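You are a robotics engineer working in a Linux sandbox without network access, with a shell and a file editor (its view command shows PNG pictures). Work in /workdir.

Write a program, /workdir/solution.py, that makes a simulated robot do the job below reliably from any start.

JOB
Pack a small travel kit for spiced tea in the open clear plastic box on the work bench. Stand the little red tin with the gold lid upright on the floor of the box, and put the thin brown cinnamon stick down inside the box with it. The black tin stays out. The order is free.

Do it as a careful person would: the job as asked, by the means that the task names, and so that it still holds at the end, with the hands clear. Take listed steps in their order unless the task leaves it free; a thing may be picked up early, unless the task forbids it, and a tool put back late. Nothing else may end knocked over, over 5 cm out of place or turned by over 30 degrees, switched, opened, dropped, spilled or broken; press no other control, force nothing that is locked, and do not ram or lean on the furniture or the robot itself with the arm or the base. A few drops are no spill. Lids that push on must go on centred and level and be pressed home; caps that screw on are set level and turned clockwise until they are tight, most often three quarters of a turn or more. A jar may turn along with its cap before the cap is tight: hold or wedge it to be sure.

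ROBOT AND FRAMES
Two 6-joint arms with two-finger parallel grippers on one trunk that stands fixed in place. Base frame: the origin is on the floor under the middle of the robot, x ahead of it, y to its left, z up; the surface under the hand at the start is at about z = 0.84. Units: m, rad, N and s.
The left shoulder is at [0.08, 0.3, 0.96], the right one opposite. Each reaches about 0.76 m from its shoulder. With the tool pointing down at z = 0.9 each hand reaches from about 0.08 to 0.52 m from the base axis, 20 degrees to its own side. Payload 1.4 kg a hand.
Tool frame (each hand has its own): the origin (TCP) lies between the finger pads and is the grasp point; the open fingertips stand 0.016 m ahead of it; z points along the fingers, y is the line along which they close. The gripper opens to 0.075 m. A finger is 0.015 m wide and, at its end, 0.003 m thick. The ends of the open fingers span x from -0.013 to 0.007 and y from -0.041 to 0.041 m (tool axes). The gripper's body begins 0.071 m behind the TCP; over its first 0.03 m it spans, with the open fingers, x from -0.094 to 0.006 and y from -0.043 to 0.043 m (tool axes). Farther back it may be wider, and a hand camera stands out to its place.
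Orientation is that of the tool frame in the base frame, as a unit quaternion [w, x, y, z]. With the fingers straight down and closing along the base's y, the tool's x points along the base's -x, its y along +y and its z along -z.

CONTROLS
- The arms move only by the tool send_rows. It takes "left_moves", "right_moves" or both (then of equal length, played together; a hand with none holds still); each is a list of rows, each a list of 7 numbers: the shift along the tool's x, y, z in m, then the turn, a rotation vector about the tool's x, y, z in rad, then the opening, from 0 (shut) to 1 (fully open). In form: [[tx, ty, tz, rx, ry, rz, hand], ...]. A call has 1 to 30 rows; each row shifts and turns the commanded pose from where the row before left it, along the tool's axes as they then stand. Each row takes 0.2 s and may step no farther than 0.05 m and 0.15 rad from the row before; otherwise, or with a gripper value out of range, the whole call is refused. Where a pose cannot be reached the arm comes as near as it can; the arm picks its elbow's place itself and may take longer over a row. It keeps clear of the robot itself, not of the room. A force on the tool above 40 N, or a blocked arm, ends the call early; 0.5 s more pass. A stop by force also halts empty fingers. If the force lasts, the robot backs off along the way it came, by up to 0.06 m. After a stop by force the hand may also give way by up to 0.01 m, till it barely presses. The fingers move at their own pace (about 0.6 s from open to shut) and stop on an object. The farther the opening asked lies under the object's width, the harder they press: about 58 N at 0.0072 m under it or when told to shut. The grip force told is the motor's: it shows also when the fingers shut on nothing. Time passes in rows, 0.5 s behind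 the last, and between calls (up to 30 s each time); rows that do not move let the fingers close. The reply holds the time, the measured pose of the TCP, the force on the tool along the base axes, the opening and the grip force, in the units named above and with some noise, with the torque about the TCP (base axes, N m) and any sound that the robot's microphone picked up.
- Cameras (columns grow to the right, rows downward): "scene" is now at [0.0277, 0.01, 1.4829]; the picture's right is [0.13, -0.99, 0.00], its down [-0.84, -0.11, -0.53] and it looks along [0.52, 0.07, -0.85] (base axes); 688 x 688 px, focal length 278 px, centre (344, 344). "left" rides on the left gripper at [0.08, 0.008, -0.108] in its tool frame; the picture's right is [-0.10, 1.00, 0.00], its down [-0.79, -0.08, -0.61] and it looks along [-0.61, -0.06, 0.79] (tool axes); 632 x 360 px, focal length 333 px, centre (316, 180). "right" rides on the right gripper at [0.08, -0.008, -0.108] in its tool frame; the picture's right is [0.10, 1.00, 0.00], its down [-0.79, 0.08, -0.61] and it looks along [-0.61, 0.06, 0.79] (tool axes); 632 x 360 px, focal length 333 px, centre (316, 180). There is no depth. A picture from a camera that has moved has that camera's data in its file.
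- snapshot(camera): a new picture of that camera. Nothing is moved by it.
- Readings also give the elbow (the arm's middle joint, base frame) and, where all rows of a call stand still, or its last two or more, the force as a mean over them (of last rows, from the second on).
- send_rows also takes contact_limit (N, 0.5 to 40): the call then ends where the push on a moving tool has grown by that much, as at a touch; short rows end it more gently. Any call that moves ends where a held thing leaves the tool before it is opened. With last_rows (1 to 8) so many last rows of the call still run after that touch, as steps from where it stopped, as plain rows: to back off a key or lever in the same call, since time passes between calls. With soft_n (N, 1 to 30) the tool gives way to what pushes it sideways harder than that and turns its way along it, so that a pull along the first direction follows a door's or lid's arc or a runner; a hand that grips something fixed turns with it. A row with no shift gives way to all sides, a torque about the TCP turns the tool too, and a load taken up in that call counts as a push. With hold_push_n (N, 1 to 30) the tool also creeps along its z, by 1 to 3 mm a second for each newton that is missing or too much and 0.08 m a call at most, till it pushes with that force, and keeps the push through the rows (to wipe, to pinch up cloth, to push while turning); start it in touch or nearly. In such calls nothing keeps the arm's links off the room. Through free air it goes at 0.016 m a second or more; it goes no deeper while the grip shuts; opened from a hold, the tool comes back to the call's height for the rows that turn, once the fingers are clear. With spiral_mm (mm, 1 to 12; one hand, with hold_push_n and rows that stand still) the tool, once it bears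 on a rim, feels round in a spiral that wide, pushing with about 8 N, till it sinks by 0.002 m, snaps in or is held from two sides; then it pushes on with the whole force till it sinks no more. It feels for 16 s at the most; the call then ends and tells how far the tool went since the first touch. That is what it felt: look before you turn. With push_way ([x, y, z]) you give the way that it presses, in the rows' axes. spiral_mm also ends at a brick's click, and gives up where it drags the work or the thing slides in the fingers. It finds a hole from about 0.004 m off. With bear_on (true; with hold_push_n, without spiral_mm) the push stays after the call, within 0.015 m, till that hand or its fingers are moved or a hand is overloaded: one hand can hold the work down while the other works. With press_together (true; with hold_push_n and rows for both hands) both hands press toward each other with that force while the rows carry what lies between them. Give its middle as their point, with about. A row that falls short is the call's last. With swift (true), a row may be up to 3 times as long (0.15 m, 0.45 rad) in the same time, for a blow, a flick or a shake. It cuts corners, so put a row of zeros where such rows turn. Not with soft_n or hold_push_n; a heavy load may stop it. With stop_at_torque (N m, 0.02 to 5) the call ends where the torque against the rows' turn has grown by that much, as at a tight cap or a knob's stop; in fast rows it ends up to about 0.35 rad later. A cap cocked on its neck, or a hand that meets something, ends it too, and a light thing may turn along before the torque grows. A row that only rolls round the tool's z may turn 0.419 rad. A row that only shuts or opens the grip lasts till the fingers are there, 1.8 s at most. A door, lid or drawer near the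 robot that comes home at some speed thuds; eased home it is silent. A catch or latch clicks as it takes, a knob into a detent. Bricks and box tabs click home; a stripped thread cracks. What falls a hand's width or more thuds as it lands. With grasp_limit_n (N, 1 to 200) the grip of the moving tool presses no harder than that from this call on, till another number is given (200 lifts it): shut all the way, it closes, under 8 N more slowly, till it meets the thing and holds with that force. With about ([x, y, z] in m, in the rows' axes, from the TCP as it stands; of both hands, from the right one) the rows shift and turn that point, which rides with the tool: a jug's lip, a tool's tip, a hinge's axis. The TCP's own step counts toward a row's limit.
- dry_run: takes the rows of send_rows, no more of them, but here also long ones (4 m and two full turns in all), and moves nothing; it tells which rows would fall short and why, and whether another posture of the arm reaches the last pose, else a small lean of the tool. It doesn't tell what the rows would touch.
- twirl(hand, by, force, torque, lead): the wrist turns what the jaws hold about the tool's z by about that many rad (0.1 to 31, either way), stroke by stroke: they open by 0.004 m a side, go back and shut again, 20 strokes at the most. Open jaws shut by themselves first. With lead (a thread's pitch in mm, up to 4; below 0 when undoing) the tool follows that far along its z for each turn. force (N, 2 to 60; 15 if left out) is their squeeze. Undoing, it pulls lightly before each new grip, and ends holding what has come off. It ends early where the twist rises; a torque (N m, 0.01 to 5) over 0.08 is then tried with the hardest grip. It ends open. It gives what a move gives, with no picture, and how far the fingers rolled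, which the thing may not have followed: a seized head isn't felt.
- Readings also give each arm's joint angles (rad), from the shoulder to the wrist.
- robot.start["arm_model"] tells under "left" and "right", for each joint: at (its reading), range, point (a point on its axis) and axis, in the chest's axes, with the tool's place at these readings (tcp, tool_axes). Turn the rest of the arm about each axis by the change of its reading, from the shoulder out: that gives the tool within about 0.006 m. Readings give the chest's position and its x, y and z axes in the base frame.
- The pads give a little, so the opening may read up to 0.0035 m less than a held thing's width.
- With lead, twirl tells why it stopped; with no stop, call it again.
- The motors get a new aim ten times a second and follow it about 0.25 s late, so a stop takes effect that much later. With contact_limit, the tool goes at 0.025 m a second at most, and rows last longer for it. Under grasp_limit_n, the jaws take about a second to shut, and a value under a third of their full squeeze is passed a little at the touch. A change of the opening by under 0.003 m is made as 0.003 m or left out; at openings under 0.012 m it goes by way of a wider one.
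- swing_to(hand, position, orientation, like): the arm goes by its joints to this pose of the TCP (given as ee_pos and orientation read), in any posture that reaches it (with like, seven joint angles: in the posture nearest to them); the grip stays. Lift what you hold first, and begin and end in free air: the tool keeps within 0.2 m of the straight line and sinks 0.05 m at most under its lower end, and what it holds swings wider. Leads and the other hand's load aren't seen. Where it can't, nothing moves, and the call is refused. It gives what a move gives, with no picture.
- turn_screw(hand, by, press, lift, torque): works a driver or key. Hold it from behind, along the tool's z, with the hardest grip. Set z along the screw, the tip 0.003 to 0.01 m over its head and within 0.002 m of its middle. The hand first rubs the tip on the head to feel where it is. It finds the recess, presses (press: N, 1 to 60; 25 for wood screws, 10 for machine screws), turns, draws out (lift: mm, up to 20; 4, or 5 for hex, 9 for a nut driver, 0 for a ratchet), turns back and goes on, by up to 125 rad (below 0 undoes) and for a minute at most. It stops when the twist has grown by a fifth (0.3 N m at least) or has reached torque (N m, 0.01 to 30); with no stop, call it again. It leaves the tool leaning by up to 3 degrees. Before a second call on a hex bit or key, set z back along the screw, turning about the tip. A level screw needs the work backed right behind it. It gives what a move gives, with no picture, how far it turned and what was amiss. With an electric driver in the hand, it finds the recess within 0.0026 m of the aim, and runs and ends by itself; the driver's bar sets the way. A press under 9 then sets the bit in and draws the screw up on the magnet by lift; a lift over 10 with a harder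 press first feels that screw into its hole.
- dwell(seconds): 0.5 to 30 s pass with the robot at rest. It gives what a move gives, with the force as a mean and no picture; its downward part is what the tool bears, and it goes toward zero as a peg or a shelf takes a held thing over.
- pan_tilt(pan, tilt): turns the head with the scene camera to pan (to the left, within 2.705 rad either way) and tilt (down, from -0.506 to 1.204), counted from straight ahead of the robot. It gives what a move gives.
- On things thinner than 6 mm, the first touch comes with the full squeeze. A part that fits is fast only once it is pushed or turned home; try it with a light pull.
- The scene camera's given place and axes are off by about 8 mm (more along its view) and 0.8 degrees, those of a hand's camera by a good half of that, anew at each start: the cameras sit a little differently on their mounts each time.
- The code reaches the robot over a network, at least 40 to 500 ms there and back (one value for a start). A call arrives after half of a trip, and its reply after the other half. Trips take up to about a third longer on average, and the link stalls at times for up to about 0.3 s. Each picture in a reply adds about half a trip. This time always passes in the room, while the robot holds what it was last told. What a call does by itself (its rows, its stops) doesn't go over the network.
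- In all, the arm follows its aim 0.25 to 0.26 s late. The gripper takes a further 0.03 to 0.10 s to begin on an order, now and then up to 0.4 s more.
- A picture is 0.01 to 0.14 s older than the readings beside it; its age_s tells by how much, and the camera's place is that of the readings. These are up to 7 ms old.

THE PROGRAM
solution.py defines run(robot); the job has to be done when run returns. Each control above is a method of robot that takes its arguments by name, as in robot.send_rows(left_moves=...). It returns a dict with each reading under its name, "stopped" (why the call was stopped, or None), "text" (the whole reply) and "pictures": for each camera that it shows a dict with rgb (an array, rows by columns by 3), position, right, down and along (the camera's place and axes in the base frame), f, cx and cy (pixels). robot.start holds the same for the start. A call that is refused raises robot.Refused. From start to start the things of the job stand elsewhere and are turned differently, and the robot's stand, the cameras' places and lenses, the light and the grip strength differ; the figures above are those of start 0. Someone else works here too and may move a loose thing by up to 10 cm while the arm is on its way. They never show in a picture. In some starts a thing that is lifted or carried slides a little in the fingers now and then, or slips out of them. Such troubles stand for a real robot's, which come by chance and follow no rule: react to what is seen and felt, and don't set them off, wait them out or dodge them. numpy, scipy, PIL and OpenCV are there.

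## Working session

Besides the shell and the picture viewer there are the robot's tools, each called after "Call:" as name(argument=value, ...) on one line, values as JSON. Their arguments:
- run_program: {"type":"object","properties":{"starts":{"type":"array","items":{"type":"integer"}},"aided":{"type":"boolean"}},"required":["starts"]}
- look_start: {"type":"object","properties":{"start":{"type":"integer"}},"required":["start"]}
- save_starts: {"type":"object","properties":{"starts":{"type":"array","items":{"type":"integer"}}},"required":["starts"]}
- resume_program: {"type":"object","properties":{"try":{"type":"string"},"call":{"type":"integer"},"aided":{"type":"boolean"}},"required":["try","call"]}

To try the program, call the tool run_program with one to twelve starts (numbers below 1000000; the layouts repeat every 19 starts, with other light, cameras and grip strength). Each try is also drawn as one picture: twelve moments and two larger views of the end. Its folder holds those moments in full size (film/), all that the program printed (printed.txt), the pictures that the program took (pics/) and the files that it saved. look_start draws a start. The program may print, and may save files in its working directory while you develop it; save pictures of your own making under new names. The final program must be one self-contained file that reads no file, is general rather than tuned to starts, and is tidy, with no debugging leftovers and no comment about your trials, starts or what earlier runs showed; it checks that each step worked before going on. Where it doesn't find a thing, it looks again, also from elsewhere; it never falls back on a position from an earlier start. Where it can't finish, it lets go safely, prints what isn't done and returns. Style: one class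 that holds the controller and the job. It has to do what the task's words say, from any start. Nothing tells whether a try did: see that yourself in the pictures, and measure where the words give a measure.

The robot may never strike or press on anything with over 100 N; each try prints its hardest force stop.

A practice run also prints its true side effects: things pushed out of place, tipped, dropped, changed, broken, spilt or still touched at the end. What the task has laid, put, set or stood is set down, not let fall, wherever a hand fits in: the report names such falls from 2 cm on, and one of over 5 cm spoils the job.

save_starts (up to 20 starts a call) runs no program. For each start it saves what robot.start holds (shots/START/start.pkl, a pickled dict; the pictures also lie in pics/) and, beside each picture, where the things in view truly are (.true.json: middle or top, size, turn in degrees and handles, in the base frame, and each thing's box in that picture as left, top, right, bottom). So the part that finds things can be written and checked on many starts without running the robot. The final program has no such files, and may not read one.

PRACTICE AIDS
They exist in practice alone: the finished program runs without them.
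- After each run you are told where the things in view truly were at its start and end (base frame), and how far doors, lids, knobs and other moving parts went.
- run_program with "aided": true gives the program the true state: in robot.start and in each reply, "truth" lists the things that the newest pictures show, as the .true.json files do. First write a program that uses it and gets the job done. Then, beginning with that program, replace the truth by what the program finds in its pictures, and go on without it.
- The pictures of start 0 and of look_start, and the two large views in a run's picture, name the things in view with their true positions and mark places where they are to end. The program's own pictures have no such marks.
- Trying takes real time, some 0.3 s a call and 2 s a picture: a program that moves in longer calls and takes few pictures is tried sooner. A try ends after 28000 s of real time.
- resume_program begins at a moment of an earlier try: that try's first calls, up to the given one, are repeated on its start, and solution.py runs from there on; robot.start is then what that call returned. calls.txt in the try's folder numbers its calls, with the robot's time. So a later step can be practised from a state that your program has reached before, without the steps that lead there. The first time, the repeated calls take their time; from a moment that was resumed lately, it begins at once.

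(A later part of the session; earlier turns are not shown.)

```bash
cd /workdir && cat part1.py
```

```text
"""Packs the red tin and the cinnamon stick into the clear box.

Things are found by fitting their outlines to the pictures: coarsely with the head camera, then
relative to the fingers with the hand cameras. Lengths are in m, angles in rad.
"""
import itertools

import cv2
import numpy as np
from scipy.spatial.transform import Rotation

BENCH = 0.84
RIM, FLOOR = 0.061, 0.004
TIN_H, TIN_R, LID_H, LID_R = 0.045, 0.0225, 0.011, 0.0255
STICK_L, STICK_R = 0.07, 0.0055
OPEN = 0.075
CARRY = BENCH + 0.135                                   # tool height at which a load clears the box
GRIP = dict(tin=(0.04, 0.055), stick=(0.006, 0.015))    # openings that mean the thing is held
APPROACH = dict(tin=0.07, stick=0.04)                   # openings with which a thing is approached
RELEASE = dict(tin=0.056, stick=0.016)                  # openings with which it is let go
POOR = -8                                               # a plan that scores less would collide or not reach
UP = np.array([0.0, 0.0, 1.0])
HANDS = ("left", "right")
GOODS = ("tin", "stick")

# Colour contrasts, as weights on log R, G and B.
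DARK = np.array([-1, -1, -1]) / 3
RED = np.array([1, -1, 0])
WARM = np.array([1, 0, -1])
HAZE = np.array([-1, -0.2, 0.8])
ANY = np.zeros(3)


# ---------------------------------------------------------------- geometry

def turn(vector):
    return Rotation.from_rotvec(vector).as_matrix()


def spin(axis, angle):
    return turn(np.multiply.outer(angle, np.eye(3)[axis]))


def tool(yaw, tilt, side=0.0):
    """Tool axes with the fingers tilted from straight down towards yaw, and leant sideways."""
    return spin(2, yaw) @ spin(0, side) @ spin(1, np.pi - tilt)


def rad(*degrees):
    return np.radians(degrees)


def grid(*axes):
    """Every combination of the values, one per row."""
    return np.stack(np.meshgrid(*axes), -1).reshape(-1, len(axes))


def span(half, step):
    n = int(round(half / step))
    return np.arange(-n, n + 1) * step


def line(a, b, n):
    return np.linspace(a, b, n + 1)


def arc(radius, z, first, last, n):
    a = np.radians(line(first, last, n))
    return np.c_[radius * np.cos(a), radius * np.sin(a), z + 0 * a]


def rounded(a, b, r, z, n):
    """A closed rectangle of half sides a and b with corners of radius r."""
    a, b = a - r, b - r
    half = np.vstack([line([a + r, -b, z], [a + r, b, z], 2 * n)[:-1], arc(r, z, 0, 90, n + 1)[:-1] + [a, b, 0],
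                      line([a, b + r, z], [-a, b + r, z], 4 * n)[:-1], arc(r, z, 90, 180, n + 1)[:-1] + [-a, b, 0]])
    return np.vstack([half, half * [-1, -1, 1], half[:1]])


def apart(a, b):
    return np.linalg.norm(a[:2] - b[:2])


# ---------------------------------------------------------------- outlines

def edge(points, colour, band=0.0):
    """Samples along an edge that is walked with the inside on the left as the camera sees it.

    Each row holds the place, the direction, the inside's colour contrast and, where the edge is a
    narrow band and not a step, its half width.
    """
    along = np.diff(points, axis=0)
    return np.c_[points[:-1] + along / 2, along / np.linalg.norm(along, axis=1)[:, None],
                 np.tile([*colour, band], (len(along), 1))]


def tin_outline():
    """An upright tin of either colour, seen from its -x side."""
    body, top, lid = [0, -1.5, -0.5], TIN_H - 0.0007, LID_R - 0.0005
    sides = [edge(line([-0.003, s * TIN_R, 0.018], [-0.003, s * TIN_R, 0], 5)[::s], body) for s in (1, -1)]
    return np.vstack(sides + [edge(arc(TIN_R, 0, 100, 260, 12), body),
                              edge(arc(lid, TIN_H - LID_H, 120, 240, 10), [0.5, 2, 0]),
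                              edge(arc(lid, top, 130, 230, 8), [-5, 4.5, 0.5]),
                              edge(arc(lid - 0.0005, top, -90, 90, 14), ANY)])


def stick_outline():
    half, brown = STICK_L / 2, 5 * RED + DARK
    cap = arc(STICK_R, half, -60, 60, 4)[:, ::-1]
    side = line([half, 0.0058, 0], [-half, 0.0058, 0], 10)
    return np.vstack([edge(points * s, brown) for s in (1, -1) for points in (side, cap)])


def box_outline():
    return np.vstack([edge(rounded(0.078, 0.042, 0.019, RIM - 0.0015, 4), 22 * HAZE, 0.003),
                      edge(rounded(0.0808, 0.0448, 0.021, RIM - 0.0015, 2), 14 * HAZE),
                      edge(rounded(0.071, 0.035, 0.014, 0.002, 2), 14 * HAZE)])


def finger_corners(width):
    """One finger's silhouette in the tool frame, from its back round the tip to its front."""
    return np.array([[6.5, 16.7, -32.5], [6.5, 7.5, -10.9], [6.5, 2.6, 15.5], [6.5, 0, 15.5], [-3.9, 0, 15.5],
                     [-13.5, 0, 5.5], [-34.5, 0, -26.5]]) / 1000 + [0, width / 2, 0]


def finger_outline(width):
    corners = finger_corners(width)
    points = np.vstack([line(a, b, n)[:-1] for a, b, n in zip(corners, corners[1:], (8, 10, 2, 3, 4, 12))])
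    return np.vstack([edge((points * [1, s, 1])[::s], 1.5 * DARK) for s in (1, -1)])


OUTLINE = dict(tin=tin_outline(), stick=stick_outline(), box=box_outline())
TIN_BODY = np.vstack([arc(TIN_R, z, 140, 220, 6) for z in (0.008, 0.014)])
TIN_SKIRT = arc(LID_R, TIN_H - LID_H / 2, 130, 230, 10)
STICK_CORE = line([-0.03, 0, 0], [0.03, 0, 0], 12)
SHAPE = dict(tin=np.vstack([arc(TIN_R, 0, 0, 340, 17), arc(LID_R, TIN_H - LID_H, 0, 340, 17),
                            arc(LID_R, TIN_H, 0, 340, 17)]),
             stick=grid(span(STICK_L / 2, STICK_L / 6), [-STICK_R, STICK_R], [-0.004, 0.004]))
REACHES = (0.006, 0.005, 0.004, 0.003, 0.002)


# ---------------------------------------------------------------- vision
# A thing's state is 7 numbers: its place, its yaw, and the turn by which the camera's pose is off,
# taken about the view's pivot.

def make_view(picture, eye, axes, pivot):
    colour = np.log(cv2.GaussianBlur(picture["rgb"].astype(np.float32), (0, 0), 0.7) + 8)
    return dict(colour=colour, hidden=np.zeros(colour.shape[:2], np.float32), eye=eye, axes=axes, pivot=pivot,
                f=picture["f"], centre=np.array([picture["cx"], picture["cy"]]) - 0.5)


def camera_pose(picture):
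    return np.array(picture["position"]), np.array([picture[k] for k in ("right", "down", "along")])


def project(view, points):
    """Pixels of the points, and the pixels per metre there."""
    seen = (points - view["eye"]) @ view["axes"].T
    scale = view["f"] / np.maximum(seen[..., 2:], 0.02)
    return seen[..., :2] * scale + view["centre"], scale


def sample(image, pixels):
    flat = np.float32(pixels).reshape(-1, 2)
    rows = np.pad(flat, ((0, -len(flat) % 1024), (0, 0))).reshape(-1, 1024, 2)
    values = cv2.remap(image, rows, None, cv2.INTER_LINEAR, borderValue=(np.nan,) * 3)
    return values.reshape(-1, *image.shape[2:])[:len(flat)].reshape(*pixels.shape[:-1], *image.shape[2:])


def placed(view, points, state):
    points = points @ np.swapaxes(spin(2, state[..., 3]), -1, -2) + state[..., None, :3]
    return (points - view["pivot"]) @ turn(state[..., 4:]) + view["pivot"]


def hide(view, points):
    hull = cv2.convexHull(np.int32(project(view, points)[0]))
    cv2.fillConvexPoly(view["hidden"], hull, 1.0)
    cv2.polylines(view["hidden"], [hull], True, 1.0, 10)


def median_colour(view, points):
    pixels = project(view, points)[0]
    colours = sample(view["colour"], pixels)[sample(view["hidden"], pixels) < 0.5]
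    return np.median(colours, 0) if len(colours) else np.zeros(3)


def tint(view, points, state):
    """How the colour at a thing's points differs from the bench's."""
    return median_colour(view, placed(view, points, state)) - view["wood"]


def contrast(view, outline, state, offsets, width):
    """How well the picture shows each sample of the outline, shifted outward by each offset."""
    pixels, scale = project(view, placed(view, outline[:, :3], state))
    along = project(view, placed(view, outline[:, :3] + 1e-3 * outline[:, 3:6], state))[0] - pixels
    normal = along[..., ::-1] * [-1, 1] / (np.linalg.norm(along, axis=-1, keepdims=True) + 1e-9)
    colour, band = np.float32(outline[:, 6:9]), outline[:, 9:]

    def tap(shift):
        return sample(view["colour"], pixels[..., None, :] + normal[..., None, :] * (scale * offsets + shift)[..., None])

    side = np.maximum(scale * width, 1.2) + scale * band
    inner, outer = tap(-side), tap(side)
    change = np.where(band[:, None] > 0, tap(0) - (inner + outer) / 2, inner - outer) if band.any() else inner - outer
    value = np.where(colour.any(1)[:, None], np.einsum("...koc,kc->...ko", change, colour),
                     4 * np.linalg.norm(change, axis=-1) - 0.3)
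    if np.allclose(np.cross(colour, HAZE), 0, atol=1e-4):
        # Clear plastic leaves the bench behind it about as bright as it is.
        bright = np.clip(2.5 + 3 * (np.minimum(inner, outer)[..., 1] - view["wood"][1]), 0, 1)
        value = 3 * np.tanh(value / 3) * bright * np.exp(-((inner - outer) @ DARK / 0.25) ** 2)
    value[~(sample(view["hidden"], pixels) < 0.5)] = np.nan
    return value, pixels, normal, scale


def support(view, outline, state, width=0.0015):
    """The share of the outline in view that the picture bears out."""
    value = np.clip(contrast(view, outline, state, np.zeros(1), width)[0][..., 0], -1, 1)
    return np.nansum(value, -1) / np.maximum(np.isfinite(value).sum(-1), 0.5 * len(outline))


def fit(view, outline, state, prior, doubt, reaches):
    """Pulls the outline onto the edges within each reach in turn, held to the prior by its covariance.

    Returns the state and its covariance.
    """
    stiffness = np.linalg.inv(doubt)
    for reach in reaches:
        offsets = np.linspace(-reach, reach, 25)
        value, pixels, normal, scale = contrast(view, outline, state, offsets, max(0.001, reach / 5))
        value = np.nan_to_num(value).clip(0)
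        best = (np.sqrt(value) * (1 - 0.4 * (offsets / reach) ** 2)).argmax(1)
        trust = value[np.arange(len(best)), best].clip(0, 1)
        target = pixels + normal * scale * offsets[best, None]
        noise = np.maximum(scale[:, 0] * max(reach / 4, 0.0007), 0.5)
        for _ in range(4):
            nudged = state + np.vstack([np.zeros(7), 1e-5 * np.eye(7)])
            miss = ((project(view, placed(view, outline[:, :3], nudged))[0] - target) * normal).sum(-1) / noise
            slope = (miss[1:] - miss[0]) / 1e-5
            weighted = slope * trust / (1 + miss[0] ** 2)
            doubt = np.linalg.inv(weighted @ slope.T + stiffness)
            state = state - doubt @ (weighted @ miss[0] + stiffness @ (state - prior))
    return state, doubt


def spread(*deviations):
    return np.diag(np.maximum(deviations, 1e-4) ** 2)


def facing(view, kind, states):
    """Turns a tin's or the stick's outline so that its -x side is the near one."""
    away = np.arctan2(*(states[:, :2] - view["eye"][:2]).T[::-1])
    if kind == "tin":
        states[:, 3] = away
    elif kind == "stick":
        states[:, 3] += np.pi * (np.cos(states[:, 3] - away) < 0)
    return states


def peaks(view, outline, states, width, count=1):
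    """The best supported states, no two of them alike."""
    score = np.concatenate([support(view, outline, part, width)
                            for part in np.array_split(states, len(states) // 2000 + 1)])
    found = []
    while len(found) < count and score.max() > -2:
        found.append(states[score.argmax()])
        score[np.linalg.norm((states - found[-1]) * [1, 1, 1, 0.03, 0.3, 0.3, 0.3], axis=1) < 0.015] = -2
    return found


def search(view, kind, guess, extent, swing, height, tilt, count):
    """Fits within extent (x, y) and swing (yaw) of the guess: support, state and covariance, best first.

    height and tilt are the deviations to be expected of the camera's pose.
    """
    outline = OUTLINE[kind]
    step = 0.01 if kind == "box" else 0.006
    yaws = [0] if kind == "tin" else span(swing, 0.2)
    tilts = span(2 * tilt, 0.04) if kind == "box" else [0]
    coarse = guess + grid(span(extent[0], step), span(extent[1], step), 0, yaws, tilts, tilts, 0)
    fine = grid(span(step, step / 3), span(step, step / 3), 0, [0] if kind == "tin" else span(0.15, 0.05), 0, 0, 0)
    doubt = spread(0.02, 0.02, height, 0 if kind == "tin" else 0.3, tilt, tilt, 0)
    found = []
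    for state in peaks(view, outline[outline[:, 9] == 0][::2], facing(view, kind, coarse), 0.7 * step, count):
        state = peaks(view, outline, facing(view, kind, state + fine), 0.002)[0]
        prior = np.r_[state[:2], guess[2], state[3], guess[4:]]
        state, left = fit(view, outline, state, prior, doubt, REACHES)
        found.append((float(support(view, outline, state)), state, left))
    return sorted(found, key=lambda item: -item[0])


def scan(view, kind):
    """Places on the bench that look like this kind of thing: score, state and redness."""
    guess = np.r_[0.52, 0, BENCH + STICK_R * (kind == "stick"), np.zeros(4)]
    ring = arc(0.11 if kind == "box" else 0.055, 0, 0, 345, 23)
    found = []
    for score, state, _ in search(view, kind, guess, (0.21, 0.62), np.pi / 2, 0.002, 0, 24):
        score += np.clip(tint(view, ring, state)[1] + 0.25, -1, 0)
        score -= 3 * max(state[0] - 0.63, abs(state[1]) - 0.55, 0)
        if kind == "tin":
            score += np.clip(tint(view, TIN_SKIRT, state) @ WARM, -1, 0.2)
        found.append((score, state, redness(view, kind, state)))
    return found


def redness(view, kind, state):
    return tint(view, TIN_BODY if kind == "tin" else STICK_CORE, state) @ RED


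# ---------------------------------------------------------------- clearances

def hand_points(width):
    """Points on the fingers, and on the gripper's body and camera, in the tool frame."""
    rise = np.r_[0, 0.01, np.arange(0.016, 0.062, 0.004), 0.08]
    front = np.interp(rise, [0, 0.01, 0.034, 0.045, 0.055, 0.06], [-0.004, -0.013, -0.038, -0.053, -0.073, -0.094])
    thick = np.interp(rise, [0, 0.0265, 0.08], [0.0026, 0.0075, 0.0304])
    fingers = [(0.007 + k * (f - 0.007), s * (width / 2 + t), 0.016 - h)
               for h, f, t in zip(rise, front, thick) for k in (0, 0.5, 1) for s in (-1, 1)]
    body = [(x, y, -0.075) for x in (-0.094, -0.045, 0.006) for y in (-0.055, 0, 0.055)]
    camera = [(x, y, z) for x, z in ((0.075, -0.09), (0.1, -0.11), (0.04, -0.1)) for y in (-0.02, 0.02)]
    return np.array(fingers), np.array(body + camera)


def corner_gap(across, above):
    return np.hypot(np.maximum(across, 0), np.maximum(above, 0)) + np.minimum(np.maximum(across, above), 0)


def local(state, points):
    return (points - state[:3]) @ spin(2, state[3])


def located(frame, spot):
    """The state of a thing at a spot (x, y, z, yaw) in another's frame."""
    return np.r_[frame[:3] + spin(2, frame[3]) @ spot[:3], frame[3] + spot[3], frame[4:]]


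def aligned(things, name, state):
    """Where the things lie if they all move along with the named one to this state."""
    old = things[name]
    angle = 0.0 if name == "tin" else (state[3] - old[3] + np.pi / 2) % np.pi - np.pi / 2
    return {key: np.r_[state[:3] + spin(2, angle) @ (other[:3] - old[:3]), other[3] + angle, state[4:]]
            for key, other in things.items()}


def box_gap(box, points, inside):
    """How far points that are meant to be inside (or outside) the box keep from its walls."""
    points = local(box, points)
    beyond = np.abs(points[..., :2]) - [0.0565, 0.0205]
    out = corner_gap(beyond[..., 0], beyond[..., 1]) - 0.012 - 0.007 * np.clip(points[..., 2] / RIM, 0, 1)
    return corner_gap(-out if inside else out - 0.006, points[..., 2] - RIM)


def thing_gap(name, state, points):
    points = local(state, points)
    if name == "stick":
        return corner_gap(np.abs(points[..., 0]) - STICK_L / 2, np.hypot(points[..., 1], points[..., 2]) - STICK_R)
    return corner_gap(np.hypot(points[..., 0], points[..., 1]) - LID_R, points[..., 2] - TIN_H)


def in_box(box, state):
    return box_gap(box, np.r_[state[:2], box[2] + RIM - 0.001], True) > 0


def clearance(things, kind, p, R, width, inside):
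    """The least gap between the hand, at each pose, and all but the thing that it handles."""
    fingers, body = (p[:, None] + points @ np.swapaxes(R, 1, 2) for points in hand_points(width))
    gaps = [box_gap(things["box"], fingers, inside), box_gap(things["box"], body, False), body[..., 2] - BENCH]
    gaps += [thing_gap(name, state, part) for name, state in things.items() if name not in (kind, "box")
             for part in (fingers, body)]
    return np.concatenate(gaps, 1).min(1)
```

```bash
cd /workdir && cat part2.py
```

```text
# ---------------------------------------------------------------- the robot and its job

class Packer:
    """Does the job. A step that fails raises RuntimeError, and the job goes on from a fresh look."""

    NAMES = dict(tin="red tin", stick="cinnamon stick", box="box")

    def __init__(self, robot):
        self.robot, self.reading = robot, robot.start
        self.chain = {hand: self.read_chain(hand) for hand in HANDS}
        self.mount = {hand: self.calibrate(hand) for hand in HANDS}
        self.aim = {hand: self.pose(hand) for hand in HANDS}
        self.opening = {hand: 1.0 for hand in HANDS}
        self.things = {}     # states of "tin", "black", "stick" and "box" in the base frame
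        self.packed = {}     # states of the box and of what was put into it
        self.done = set()    # what the last look into the box showed in place
        self.rejected = []   # kinds and states that a hand camera did not bear out
        self.load = None     # what a hand holds, and how

    # ------------------------------------------------------------ kinematics

    def read_chain(self, hand):
        start, joints = self.robot.start, [0, 1, 3, 4, 5, 6]
        model = {key: np.array(value) for key, value in start["arm_model"][hand].items()}
        chest, axes = np.array(start["chest position"]), np.array(start["chest axes"])
        return dict(at=model["at"][joints], range=model["range"][joints], axis=model["axis"][joints] @ axes,
                    point=model["point"][joints] @ axes + chest, tcp=model["tcp"] @ axes + chest,
                    R=Rotation.from_matrix((model["tool_axes"] @ axes).T).as_matrix())

    def pose(self, hand):
        return (np.array(self.reading[hand + "_ee_pos"]),
                Rotation.from_quat(np.roll(self.reading[hand + "_orientation"], -1)).as_matrix())

    def width(self, hand):
        return self.reading[hand + "_gripper_width"]

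    def holding(self, hand, kind):
        return GRIP[kind][0] < self.width(hand) < GRIP[kind][1]

    def shoulder(self, hand):
        return self.chain[hand]["point"][0]

    def heading(self, hand, point):
        return np.arctan2(*(point[:2] - self.shoulder(hand)[:2])[::-1])

    def forward(self, hand, joints):
        chain = self.chain[hand]
        p, R = chain["tcp"], chain["R"]
        for axis, point, angle in list(zip(chain["axis"], chain["point"], joints - chain["at"]))[::-1]:
            p, R = turn(axis * angle) @ (p - point) + point, turn(axis * angle) @ R
        return p, R

    def inverse(self, hand, p, R):
        """Joint angles for the poses, and the room that each leaves to the arm's limits."""
        chain = self.chain[hand]
        sign = np.sign(chain["axis"][0][2])
        wrist = p + R @ [-0.044, 0, -0.1663] - [*chain["point"][0][:2], chain["point"][1][2]]
        azimuth = np.arctan2(wrist[..., 1], wrist[..., 0])
        rest = spin(2, -azimuth) @ R
        pitch = np.arctan2(-rest[..., 2, 2], rest[..., 0, 2])
        rest = spin(1, -pitch) @ rest
        yaw, roll = np.arcsin(np.clip(rest[..., 1, 2], -1, 1)), np.arctan2(-rest[..., 2, 1], -rest[..., 2, 0])
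        out = np.hypot(wrist[..., 0], wrist[..., 1]) - 0.02 - 0.074 * np.cos(pitch)
        up = wrist[..., 2] + 0.074 * np.sin(pitch)
        upper, fore = 0.264, np.hypot(0.245, 0.06)
        stretch = (out ** 2 + up ** 2 - upper ** 2 - fore ** 2) / (2 * upper * fore)
        bend = np.arccos(np.clip(stretch, -1, 1))
        shoulder = np.arctan2(out, up) - np.arctan2(fore * np.sin(bend), upper + fore * np.cos(bend))
        elbow = bend + np.arctan2(0.06, 0.245)
        joints = np.stack([sign * azimuth, shoulder, elbow, pitch - shoulder - elbow + np.pi / 2,
                           np.pi / 2 - sign * yaw, -sign * roll], -1)
        room = np.minimum(joints - chain["range"][:, 0], chain["range"][:, 1] - joints).min(-1)
        return joints, np.minimum(room, 2 * (0.97 - stretch))

    def room(self, hand, p, R):
        return self.inverse(hand, p, R)[1]

    def lean(self, hand, p, R, angles):
        """R with the fingers leant away from the shoulder by each angle, which lengthens the reach."""
        axis = np.cross(p - self.shoulder(hand), UP)
        return turn(np.outer(angles, axis / np.linalg.norm(axis))) @ R

    def reachable(self, hand, p, R):
        """The pose, leant no more than it takes to reach it."""
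        choices = self.lean(hand, p, R, rad(*range(0, 50, 2)))
        return p, choices[np.minimum(self.room(hand, p, choices), 0.06).argmax()]

    # ------------------------------------------------------------ motion

    def send(self, hand, poses, **options):
        """Moves through the poses in straight rows."""
        (p0, R0), rows, passed = self.aim[hand], [], []
        for p, R in poses:
            twist = Rotation.from_matrix(R0.T @ R).as_rotvec()
            n = int(max(np.linalg.norm(p - p0) / 0.03, np.linalg.norm(twist) / 0.12)) + 1
            for i in range(n):
                shift = (p - p0) / n @ (R0 @ turn(twist * i / n))
                rows.append([*shift.tolist(), *(twist / n).tolist(), self.opening[hand]])
                passed.append((p0 + (p - p0) * (i + 1) / n, R0 @ turn(twist * (i + 1) / n)))
            p0, R0 = p, R
        for i in range(0, len(rows), 30):
            self.reading = self.robot.send_rows(**{hand + "_moves": rows[i:i + 30]}, **options)
            self.aim[hand] = passed[i:i + 30][-1]
            if self.reading["stopped"]:
                self.aim[hand] = self.pose(hand)
                raise RuntimeError(f"the {hand} arm was stopped: {self.reading['stopped']}")

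    def settle(self, hand, p, R, weights=(1, 1, 0.1), tolerance=0.0012):
        """Goes to the pose and works off the soft joints' lag."""
        self.send(hand, [(p, R)] * 3)
        for _ in range(6):
            miss = (p - self.pose(hand)[0]) * weights
            if np.linalg.norm(miss) < tolerance:
                break
            self.send(hand, [(self.aim[hand][0] + np.clip(0.7 * miss, -0.004, 0.004), R)] * 2)

    def travel(self, hand, p, R):
        """A long move through free air, straight in the joints but never lower than its ends."""
        first, last = self.inverse(hand, *self.aim[hand])[0], self.inverse(hand, p, R)[0]
        n = int(np.abs((last - first) * [2, 2, 2, 1, 1, 1]).max() / 0.12) + 2
        poses = [self.forward(hand, first + (last - first) * (1 - np.cos(np.pi * i / n)) / 2) for i in range(1, n)]
        lowest = min(self.aim[hand][0][2], p[2])
        self.send(hand, [(np.r_[at[:2], max(at[2], lowest)], axes) for at, axes in poses] + [(p, R)] * 3)

    def rise(self, hand, height=CARRY):
        p, R = self.aim[hand]
        if p[2] < height - 0.005:
            steps = np.linspace(p[2], height, int((height - p[2]) / 0.028) + 2)[1:]
            self.send(hand, [self.reachable(hand, np.r_[p[:2], z], R) for z in steps])

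    def park(self, hand):
        """Takes the hand back to the robot's side, out of the head camera's way."""
        shoulder = self.shoulder(hand)
        azimuth = np.sign(shoulder[1])
        p = np.r_[shoulder[:2] + 0.25 * np.array([np.cos(azimuth), np.sin(azimuth)]), BENCH + 0.17]
        if np.linalg.norm(self.aim[hand][0] - p) > 0.001:
            self.rise(hand)
            self.travel(hand, p, tool(azimuth, 0.35))

    def grip(self, hand, width, **options):
        self.opening[hand] = float(np.clip(width / OPEN, 0, 1))
        self.send(hand, [self.aim[hand]], **options)

    def touch_down(self, hand, p, R):
        """Lowers the tool over p in small steps till it rests on something; returns how far above p."""
        heights = [self.pose(hand)[0][2]]
        while heights[-1] > p[2] - 0.015 and len(heights) < 50:
            drift = np.clip(0.4 * (p - self.pose(hand)[0])[:2], -0.001, 0.001)
            self.send(hand, [(self.aim[hand][0] + [*drift, -0.003], R)])
            heights.append(self.pose(hand)[0][2])
            steps = 3 if heights[-1] < p[2] + 0.005 else 5
            stalled = len(heights) > steps and heights[-1 - steps] - heights[-1] < 0.0008 * steps
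            if stalled and heights[-1] - self.aim[hand][0][2] > 0.011:
                self.send(hand, [(self.aim[hand][0] + 0.0015 * steps * UP, R)])
                break
        return heights[-1] - p[2]

    # ------------------------------------------------------------ looking

    def calibrate(self, hand):
        """The hand camera's place and axes in the tool frame, corrected by where it sees the fingers."""
        picture = self.robot.start["pictures"][hand]
        (p, R), (eye, axes) = self.pose(hand), camera_pose(picture)
        view = make_view(picture, (eye - p) @ R, axes @ R, np.zeros(3))
        outline, shifts = finger_outline(self.width(hand)), span(0.015, 0.003)
        state = peaks(view, outline[::2], grid(shifts, shifts, shifts, 0, 0, 0, 0), 0.003)[0]
        state = fit(view, outline, state, np.zeros(7), spread(0.005, 0.005, 0.005, 0, 0.008, 0.008, 0.008),
                    (0.004, 0.002, 0.0012))[0]
        if support(view, outline, state) < 0.5:
            state = np.zeros(7)
        return turn(state[4:]) @ view["eye"] - state[:3], view["axes"] @ turn(state[4:]).T

    def picture(self, camera):
        return self.robot.snapshot(camera=camera)["pictures"][camera]

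    def hand_view(self, hand, picture, p, R, mask_load=True):
        eye, axes = self.mount[hand]
        view = make_view(picture, p + R @ eye, axes @ R.T, p)
        view["wood"] = np.percentile(view["colour"][:130].reshape(-1, 3), 60, axis=0)
        corners = finger_corners(self.width(hand))
        root = np.array([[0.0065, 0.035, -0.06], [-0.09, 0, -0.06]]) + [0, self.width(hand) / 2, 0]
        for part, side in itertools.product((corners[1:], np.vstack([corners[[0, 1, -1]], root])), (1, -1)):
            hide(view, p + (part * [1, side, 1]) @ R.T)
        if self.load and mask_load:
            hide(view, p + (SHAPE[self.load["kind"]] @ self.load["R"].T + self.load["at"]) @ R.T)
        return view

    def look(self, hand):
        """A view from the hand's camera, after a check on what the hand holds."""
        picture = self.picture(hand)
        if self.load and not self.holding(hand, self.load["kind"]):
            raise RuntimeError(f"the {self.NAMES[self.load['kind']]} has slipped out of the fingers")
        if self.load and self.load["kind"] == "tin":
            self.reseat(hand, picture)
        return self.hand_view(hand, picture, *self.pose(hand))

    def reseat(self, hand, picture):
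        """Notes how the tin sits in the fingers now, in case it has slid."""
        R = self.load["R"].T
        p = -R @ self.load["at"]
        view, outline = self.hand_view(hand, picture, p, R, mask_load=False), OUTLINE["tin"]
        slides = grid(span(0.009, 0.003), 0, span(0.015, 0.003), 0, 0, span(0.28, 0.07), 0)
        cost = 10 * np.linalg.norm(slides[:, :3], axis=1) + 0.5 * np.abs(slides[:, 5])
        state = slides[(support(view, outline, slides, 0.002) - cost).argmax()]
        state = fit(view, outline, state, state, spread(0.001, 0.001, 0.002, 0, 0.02, 0.02, 0), REACHES[2:])[0]
        if support(view, outline, state) > 0.7:
            back = R.T @ turn(state[4:]).T
            self.load.update(R=back, at=back @ (state[:3] - p))

    def overviews(self):
        """Views of the whole bench: from the head at several angles, then from the hands if they are empty."""
        for pan, tilt in ((0, 0.95), (0.4, 0.85), (-0.4, 0.85), (0, 0.65)):
            self.robot.pan_tilt(pan=pan, tilt=tilt)
            picture = self.picture("scene")
            eye, axes = camera_pose(picture)
            view = make_view(picture, eye, axes, eye)
            view["wood"] = median_colour(view, grid(np.arange(0.42, 0.6, 0.01), span(0.4, 0.01), BENCH))
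            yield view
        for hand in () if self.load else HANDS:
            views, side = [], np.sign(self.shoulder(hand)[1])
            self.opening[hand] = 1.0
            for y in (0.3, 0.08):
                self.travel(hand, *self.reachable(hand, np.array([0.42, side * y, BENCH + 0.2]), tool(0, 0)))
                views.append(self.look(hand))
            self.park(hand)
            yield from views

    def survey(self, wanted):
        """Finds the things on the bench, looking again from elsewhere while a wanted one is missing."""
        for hand in HANDS:
            self.park(hand)
        things = {}
        for view in self.overviews():
            for box, _ in [(things["box"], 0)] if things else self.candidates(view, "box", None)[:1]:
                things = self.identify(view, box) | things
            if all(name in things for name in ("box", *wanted)):
                break
        if not things:
            raise RuntimeError("the box is not to be seen")
        self.things = things

    def candidates(self, view, kind, box):
        """The state and redness of each place outside the box that looks like this kind of thing, best first."""
        least = dict(box=0.3, tin=0.65, stick=0.7)[kind] + 0.15 * (kind != "box" and kind in self.packed)
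        found = [(score - 0.3 * self.rejections(kind, state), state, red) for score, state, red in scan(view, kind)
                 if score > least and self.rejections(kind, state) < 3 and (box is None or not in_box(box, state))]
        places = []
        for _, state, red in sorted(found, key=lambda item: -item[0]):
            if all(apart(state, other) > 0.04 for other, _ in places):
                places.append((state, red))
        return places

    def identify(self, view, box):
        """The states of the things, given the box's. Of two tins the redder is the red one."""
        things = aligned(self.packed, "box", box) if self.packed else dict(box=box)
        settled = self.done | ({self.load["kind"]} if self.load else set())
        if "stick" not in settled:
            for state, _ in self.candidates(view, "stick", box)[:1]:
                things["stick"] = state
        for state, red in sorted(self.candidates(view, "tin", box)[:2], key=lambda item: -item[1]):
            if "tin" not in settled and red > 0.05 and not self.rejections("red", state):
                things["tin"] = state
                settled.add("tin")
            else:
                things["black"] = state
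        return things

    def rejections(self, kind, state):
        return sum(name == kind and apart(state, other) < 0.03 for name, other in self.rejected)

    def viewpoint(self, hand, kind, R):
        """A pose near the axes R from which the hand's camera has the thing in full view."""
        state = self.things[kind]
        if kind == "box":
            points = np.vstack([rounded(a, b, 0.02, z, 2) for a, b, z in ((0.08, 0.045, RIM), (0.1, 0.065, RIM),
                                                                          (0.07, 0.035, 0))])
        else:
            points = np.vstack([arc(0.05, 0, 0, 340, 17), SHAPE[kind]])
        points = points @ spin(2, state[3]).T + state[:3]
        centre = points.mean(0)
< truncated lines 281-284 >
...nd, self.robot.start["pictures"][hand], np.zeros(3), np.eye(3))
        shown = (sample(view["hidden"], project(view, (points - p[:, None]) @ axes)[0]) < 0.5).mean(1)
        beyond = np.maximum(p[:, 0] - centre[0], 0) + np.maximum(np.abs(p[:, 1]) - max(abs(centre[1]), 0.4), 0)
        score = (shown - 2 * np.linalg.norm(p - centre, axis=1) - 0.3 * np.abs(choices[:, 3]) - 3 * beyond
                 + 20 * np.minimum(self.room(hand, p, axes) - 0.06, 0)
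                 + 50 * np.minimum(p[:, 2] - (CARRY if self.load else CARRY - 0.02), 0))
        return p[score.argmax()], axes[score.argmax()]

    def sight(self, hand, kind, R):
        """Takes the hand's camera to a thing; returns the view, the thing's state and its covariance."""
        guess = self.things[kind]
        swing = (0, 0.4, -0.4)[self.rejections(kind, guess) % 3]
        self.rise(hand, CARRY - 0.02)
        self.travel(hand, *self.viewpoint(hand, kind, spin(2, swing) @ R))
        view = self.look(hand)
        score, state, doubt = search(view, kind, np.r_[guess[:4], 0, 0, 0], (0.04, 0.04), 0.3, 0.003, 0.04, 12)[0]
        if score < dict(box=0.4, tin=0.55, stick=0.8)[kind] or apart(state, guess) > 0.05:
            self.rejected.append((kind, guess))
            raise RuntimeError(f"the {self.NAMES[kind]} is not where it was seen")
        if kind == "tin" and redness(view, kind, state) < 0.25:
            self.rejected.append(("red", guess))
            raise RuntimeError("this tin is not the red one")
        return view, state, doubt

    def track(self, hand, kind, state, doubt):
        """Refines a thing's state from close by; returns it with its covariance."""
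        view, outline = self.look(hand), OUTLINE[kind]
        prior = facing(view, kind, state[None].copy())[0]
        doubt = doubt + spread(0.003, 0.003, 0.002, 0.015 * (kind != "tin"), 0.01, 0.01, 0)
        start = peaks(view, outline, prior + grid(span(0.016, 0.002), span(0.016, 0.002), 0, 0, 0, 0, 0), 0.002)[0]
        state, doubt = fit(view, outline, start, prior, doubt, REACHES)
        value = contrast(view, outline, state, np.zeros(1), 0.0015)[0]
        value = value[np.isfinite(value)].clip(-1, 1)
        if len(value) > len(outline) / 4 and value.mean() < dict(box=0.4, tin=0.5, stick=0.7)[kind]:
            raise RuntimeError(f"the {self.NAMES[kind]} has moved")
        return state, doubt

    def inspect(self, hand, kinds):
        """Looks into the box, from further sides till it has seen these things in it."""
        self.done = set()
        for swing in (0, 0.8, -0.8):
            view, box, _ = self.sight(hand, "box", tool(self.heading(hand, self.things["box"]) + swing, 0.1))
            self.packed = aligned(self.packed, "box", box) if self.packed else dict(box=box)
            for kind in kinds:
                guess = box + np.r_[0, 0, FLOOR + STICK_R * (kind == "stick"), np.zeros(4)]
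                for score, state, _ in search(view, kind, guess, (0.055, 0.055), np.pi / 2, 0.002, 0.005, 12):
                    shape = SHAPE[kind] @ spin(2, state[3]).T + state[:3]
                    if score > dict(tin=0.5, stick=0.6)[kind] and box_gap(box, shape, True).min() > -0.008:
                        self.packed[kind] = state
                        self.done.add(kind)
                        hide(view, placed(view, SHAPE[kind], state))
                        break
            if self.done == set(kinds):
                break

    # ------------------------------------------------------------ planning

    @staticmethod
    def hold(kind, tilt):
        """The thing's axes and place in the frame of a tool that takes it at this tilt."""
        R = tool(0, tilt).T
        if kind == "tin":
            return dict(R=R, at=np.array([-0.0038, 0, 0.0036]) - R @ UP * (TIN_H - LID_H / 2))
        return dict(R=R, at=np.array([0.0007, 0, 0.0142]))

    @staticmethod
    def poses(frame, spots, hold):
        """Tool poses that have the thing at spots (x, y, z, yaw, sideways lean) in a state's frame."""
        R = spin(2, frame[3] + spots[..., 3]) @ spin(0, spots[..., 4]) @ hold["R"].T
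        return frame[:3] + spots[..., :3] @ spin(2, frame[3]).T - R @ hold["at"], R

    def plan_pick(self, kind, hand, hold, things):
        state = things[kind]
        if kind == "tin":
            skew, yaw, side = grid(0, rad(*range(-180, 180, 10)), 0).T
        else:
            skew, yaw, side = grid(rad(0, -12, 12, -24, 24), rad(0, 180), rad(0, -6, 6, -12, 12)).T
        spots = np.c_[np.zeros((len(yaw), 3)), yaw + skew, side]
        p, R = self.poses(state, spots, hold)
        gap = np.min([clearance(things, kind, p - back * R[:, :, 2], R, APPROACH[kind], False)
                      for back in (0, 0.03, 0.06)], 0)
        room = np.minimum(self.room(hand, p, R), self.room(hand, p - 0.04 * R[:, :, 2], R))
        score = (100 * np.minimum(gap - 0.02, 0) - 10 * (gap < 0) + 4 * np.minimum(room - 0.2, 0) - 10 * (room < 0.02)
                 - 4 * np.abs(side) - 1.5 * np.abs(skew) + 0.1 * np.cos(state[3] + yaw - self.heading(hand, state)))
        return score.max(), spots[score.argmax()]

    def rate(self, kind, hand, hold, things, frame, spots, inside):
        """How well the hand could set the thing down at each spot, inside or outside the box."""
        p, R = self.poses(frame, spots, hold)
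        load = p[:, None] + (SHAPE[kind] @ hold["R"].T + hold["at"]) @ np.swapaxes(R, 1, 2)
        gaps = [clearance(things, kind, p, R, RELEASE[kind], inside),
                box_gap(things["box"], load, inside).min(1) + 0.001]
        gaps += [thing_gap(name, state, load).min(1) - 0.001 for name, state in things.items()
                 if name not in (kind, "box")]
        room = self.room(hand, p, R)
        return (250 * np.minimum(np.min(gaps, 0) - (0.008 if inside else 0.04), 0) - 2 * np.abs(spots[:, 4])
                + 4 * np.minimum(room - 0.2, 0) - 10 * (room < 0.02)
                + 2 * np.minimum(self.room(hand, p + 0.06 * UP, R) - 0.05, 0))

    def plan_place(self, kind, hand, hold, things, ends=(-1, 1)):
        """The best spot in the box, towards one of the given ends of its length."""
        if kind == "tin":
            # The fingers have to open along the box's length: across it they would wedge between the walls.
            spots = grid(np.outer(ends, [0.027, 0.03, 0.033, 0.036]), [-0.003, 0, 0.003], FLOOR,
                         np.add.outer(rad(-90, 90), rad(*range(-32, 33, 8))), 0)
        else:
            spots = grid(np.outer(ends, np.arange(0.024, 0.04, 0.002)), [-0.005, 0, 0.005], FLOOR + STICK_R,
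                         np.add.outer(rad(0, 180), rad(*range(-36, 37, 9))), rad(0, -7, 7))
        score = self.rate(kind, hand, hold, things, things["box"], spots, True)
        if kind == "tin":
            score += 150 * (np.abs(spots[:, 0]) - 0.036)
        return score.max(), spots[score.argmax()]

    def plan_aside(self, load):
        """A free spot on the bench, between where things have stood and as far as may be for both hands."""
        depths = [state[0] for state in (load["origin"], *self.things.values())]
        spots = grid(np.linspace(min(depths), max(np.median(depths), min(depths)), 4), span(0.4, 0.04),
                     BENCH + STICK_R * (load["kind"] == "stick"), rad(*range(-90, 91, 15)), 0)
        score = self.rate(load["kind"], load["hand"], load, self.things, np.zeros(7), spots, False)
        return spots[(score - 10 * np.abs(spots[:, 1]) - 5 * spots[:, 0]).argmax()]

    def plan_move(self, kind, things, ends=(-1, 1)):
        """The hand and tilt that suit both the picking and the placing best; the picking has to work."""
        plans = []
        for hand, tilt in itertools.product(HANDS, rad(12, 17, 22, 27, 32, 37, 42)):
            hold = self.hold(kind, tilt)
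            pick_score, pick = self.plan_pick(kind, hand, hold, things)
            place_score, place = self.plan_place(kind, hand, hold, things, ends)
            score = pick_score + max(place_score, POOR) + 2 * POOR * (pick_score < POOR) - 1.5 * abs(tilt - 0.38)
            plans.append(dict(score=score, kind=kind, hand=hand, hold=hold, pick=pick, place=place))
        return max(plans, key=lambda plan: plan["score"])

    def plan(self, kind):
        """The tin goes to that end of the box which leaves the better way in for the stick."""
        if kind == "stick" or "stick" in self.packed or "stick" not in self.things:
            return self.plan_move(kind, self.things)
        box, plans = self.things["box"], []
        for end in (-1, 1):
            plan = self.plan_move("tin", self.things, [end])
            after = self.things | dict(tin=located(box, plan["place"]))
            plans.append((plan["score"] + self.plan_move("stick", after, [-end])["score"], plan))
        return max(plans, key=lambda item: item[0])[1]

    # ------------------------------------------------------------ the job

    def target(self, hand, frame, spot, hold):
        """The pose to ask for, given the turn by which the hand's camera found its readings off."""
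        p, R = self.poses(frame, spot, hold)
        return self.reachable(hand, p, turn(-frame[4:]) @ R)

    def pick(self, plan):
        kind, hand = plan["kind"], plan["hand"]

        def grasp(state):
            return self.target(hand, aligned(self.things, kind, state)[kind], plan["pick"], plan["hold"])

        if plan["score"] < 3 * POOR:
            raise RuntimeError(f"there is no safe way to take the {self.NAMES[kind]}")
        self.opening[hand] = 1.0
        _, state, doubt = self.sight(hand, kind, grasp(self.things[kind])[1])
        p, R = grasp(state)
        self.settle(hand, *self.reachable(hand, p - 0.05 * R[:, 2], R), tolerance=0.003)
        state, doubt = self.track(hand, kind, state, doubt)
        p, R = grasp(state)
        self.grip(hand, APPROACH[kind])
        if kind == "tin":
            self.settle(hand, p, R, weights=(1, 1, 1))
            state, doubt = self.track(hand, kind, state, doubt)
            p, R = grasp(state)
            if np.linalg.norm(p - self.pose(hand)[0]) > 0.003:
                self.settle(hand, p, R, weights=(1, 1, 1))
        else:
            self.settle(hand, p + 0.012 * UP, R)
            state, doubt = self.track(hand, kind, state, doubt)
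            p, R = grasp(state)
            if self.touch_down(hand, p, R) > 0.008:
                raise RuntimeError("the fingers did not get down to the stick")
        self.take(hand, kind, state)
        self.send(hand, [self.reachable(hand, p - 0.05 * R[:, 2], R)])
        self.rise(hand)

    def take(self, hand, kind, state):
        """Shuts the fingers on the thing and notes how it sits between them."""
        self.grip(hand, 0, grasp_limit_n=20)
        self.send(hand, [self.aim[hand]])
        if not self.holding(hand, kind):
            self.grip(hand, APPROACH[kind])
            raise RuntimeError(f"the fingers missed the {self.NAMES[kind]}")
        p, R = self.pose(hand)
        R = turn(state[4:]) @ R
        hold = self.hold(kind, np.arctan2(-R[2, 0], -R[2, 2]))
        if kind == "tin":
            hold["at"] = (state[:3] - p) @ R * [1, 0, 1]
        self.load = dict(hold, kind=kind, hand=hand, origin=self.things.pop(kind))
        self.packed.pop(kind, None)
        self.look(hand)

    def place(self, ends):
        """Sets the held thing down in the box, or on the bench where this hand can't get it in."""
        load = self.load
        kind, hand = load["kind"], load["hand"]
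        score, spot = self.plan_place(kind, hand, load, self.things, ends)
        if score < POOR:
            return self.set_aside()
        _, state, doubt = self.sight(hand, "box", self.poses(self.things["box"], spot, load)[1])
        things = aligned(self.things, "box", state)
        score, spot = self.plan_place(kind, hand, load, things, ends)
        p, R = self.target(hand, things["box"], spot, load)
        self.travel(hand, *self.reachable(hand, p + 0.08 * UP, R))
        self.settle(hand, *self.aim[hand], tolerance=0.003)
        state, doubt = self.track(hand, "box", state, doubt)
        things = aligned(self.things, "box", state)
        self.set_down(*self.target(hand, things["box"], spot, load))
        self.packed = {name: things[name] for name in {"box", *self.packed}}
        self.packed[kind] = located(things["box"], spot)
        self.inspect(hand, [name for name in GOODS if name in self.packed])

    def set_aside(self):
        hand = self.load["hand"]
        p, R = self.target(hand, np.zeros(7), self.plan_aside(self.load), self.load)
        self.rise(hand)
        self.travel(hand, *self.reachable(hand, np.r_[p[:2], CARRY], R))
        self.set_down(p, R)

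    def set_down(self, p, R):
        """Lowers the held thing till it rests with the tool at about this pose, and lets go of it."""
        kind, hand = self.load["kind"], self.load["hand"]
        self.settle(hand, *self.reachable(hand, p + 0.072 * UP, R))
        self.send(hand, [self.reachable(hand, p + height * UP, R) for height in (0.055, 0.035)])
        self.settle(hand, *self.reachable(hand, p + 0.018 * UP, R))
        if self.touch_down(hand, p, R) > 0.018:
            raise RuntimeError(f"the {self.NAMES[kind]} met something on its way down")
        self.grip(hand, RELEASE[kind])
        self.load = None
        self.rise(hand, CARRY - 0.02)

    def advance(self, wanted):
        """Looks how things stand, and does the next part of the job."""
        self.survey([] if self.load else wanted)
        box = self.things["box"]
        loose = [kind for kind in wanted if kind in self.things and not in_box(box, self.things[kind])]
        if self.load:
            self.place((-1, 1))
        elif loose:
            plan = self.plan(loose[0])
            self.pick(plan)
            self.place([np.sign(plan["place"][0])])
        else:
            self.inspect(HANDS[int(box[1] < 0)], GOODS)

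    def attempt(self, step, *arguments):
        try:
            step(*arguments)
        except (RuntimeError, self.robot.Refused) as setback:
            print("Setback:", setback)
            self.reading = self.robot.dwell(seconds=1)
            if self.load and not self.holding(self.load["hand"], self.load["kind"]):
                self.load = None

    def missing(self):
        return [kind for kind in GOODS if kind not in self.done]

    def work(self):
        for _ in range(10):
            if self.missing():
                self.attempt(self.advance, self.missing())
        for _ in range(3):
            if self.load:
                self.attempt(self.set_aside)
        for hand in HANDS:
            self.attempt(self.park, hand)
        for kind in self.missing():
            print(f"Not done: the {self.NAMES[kind]} was not seen in place in the box.")
        if not self.missing():
            print("Done: the red tin and the cinnamon stick are in the box.")


def run(robot):
    Packer(robot).work()
```

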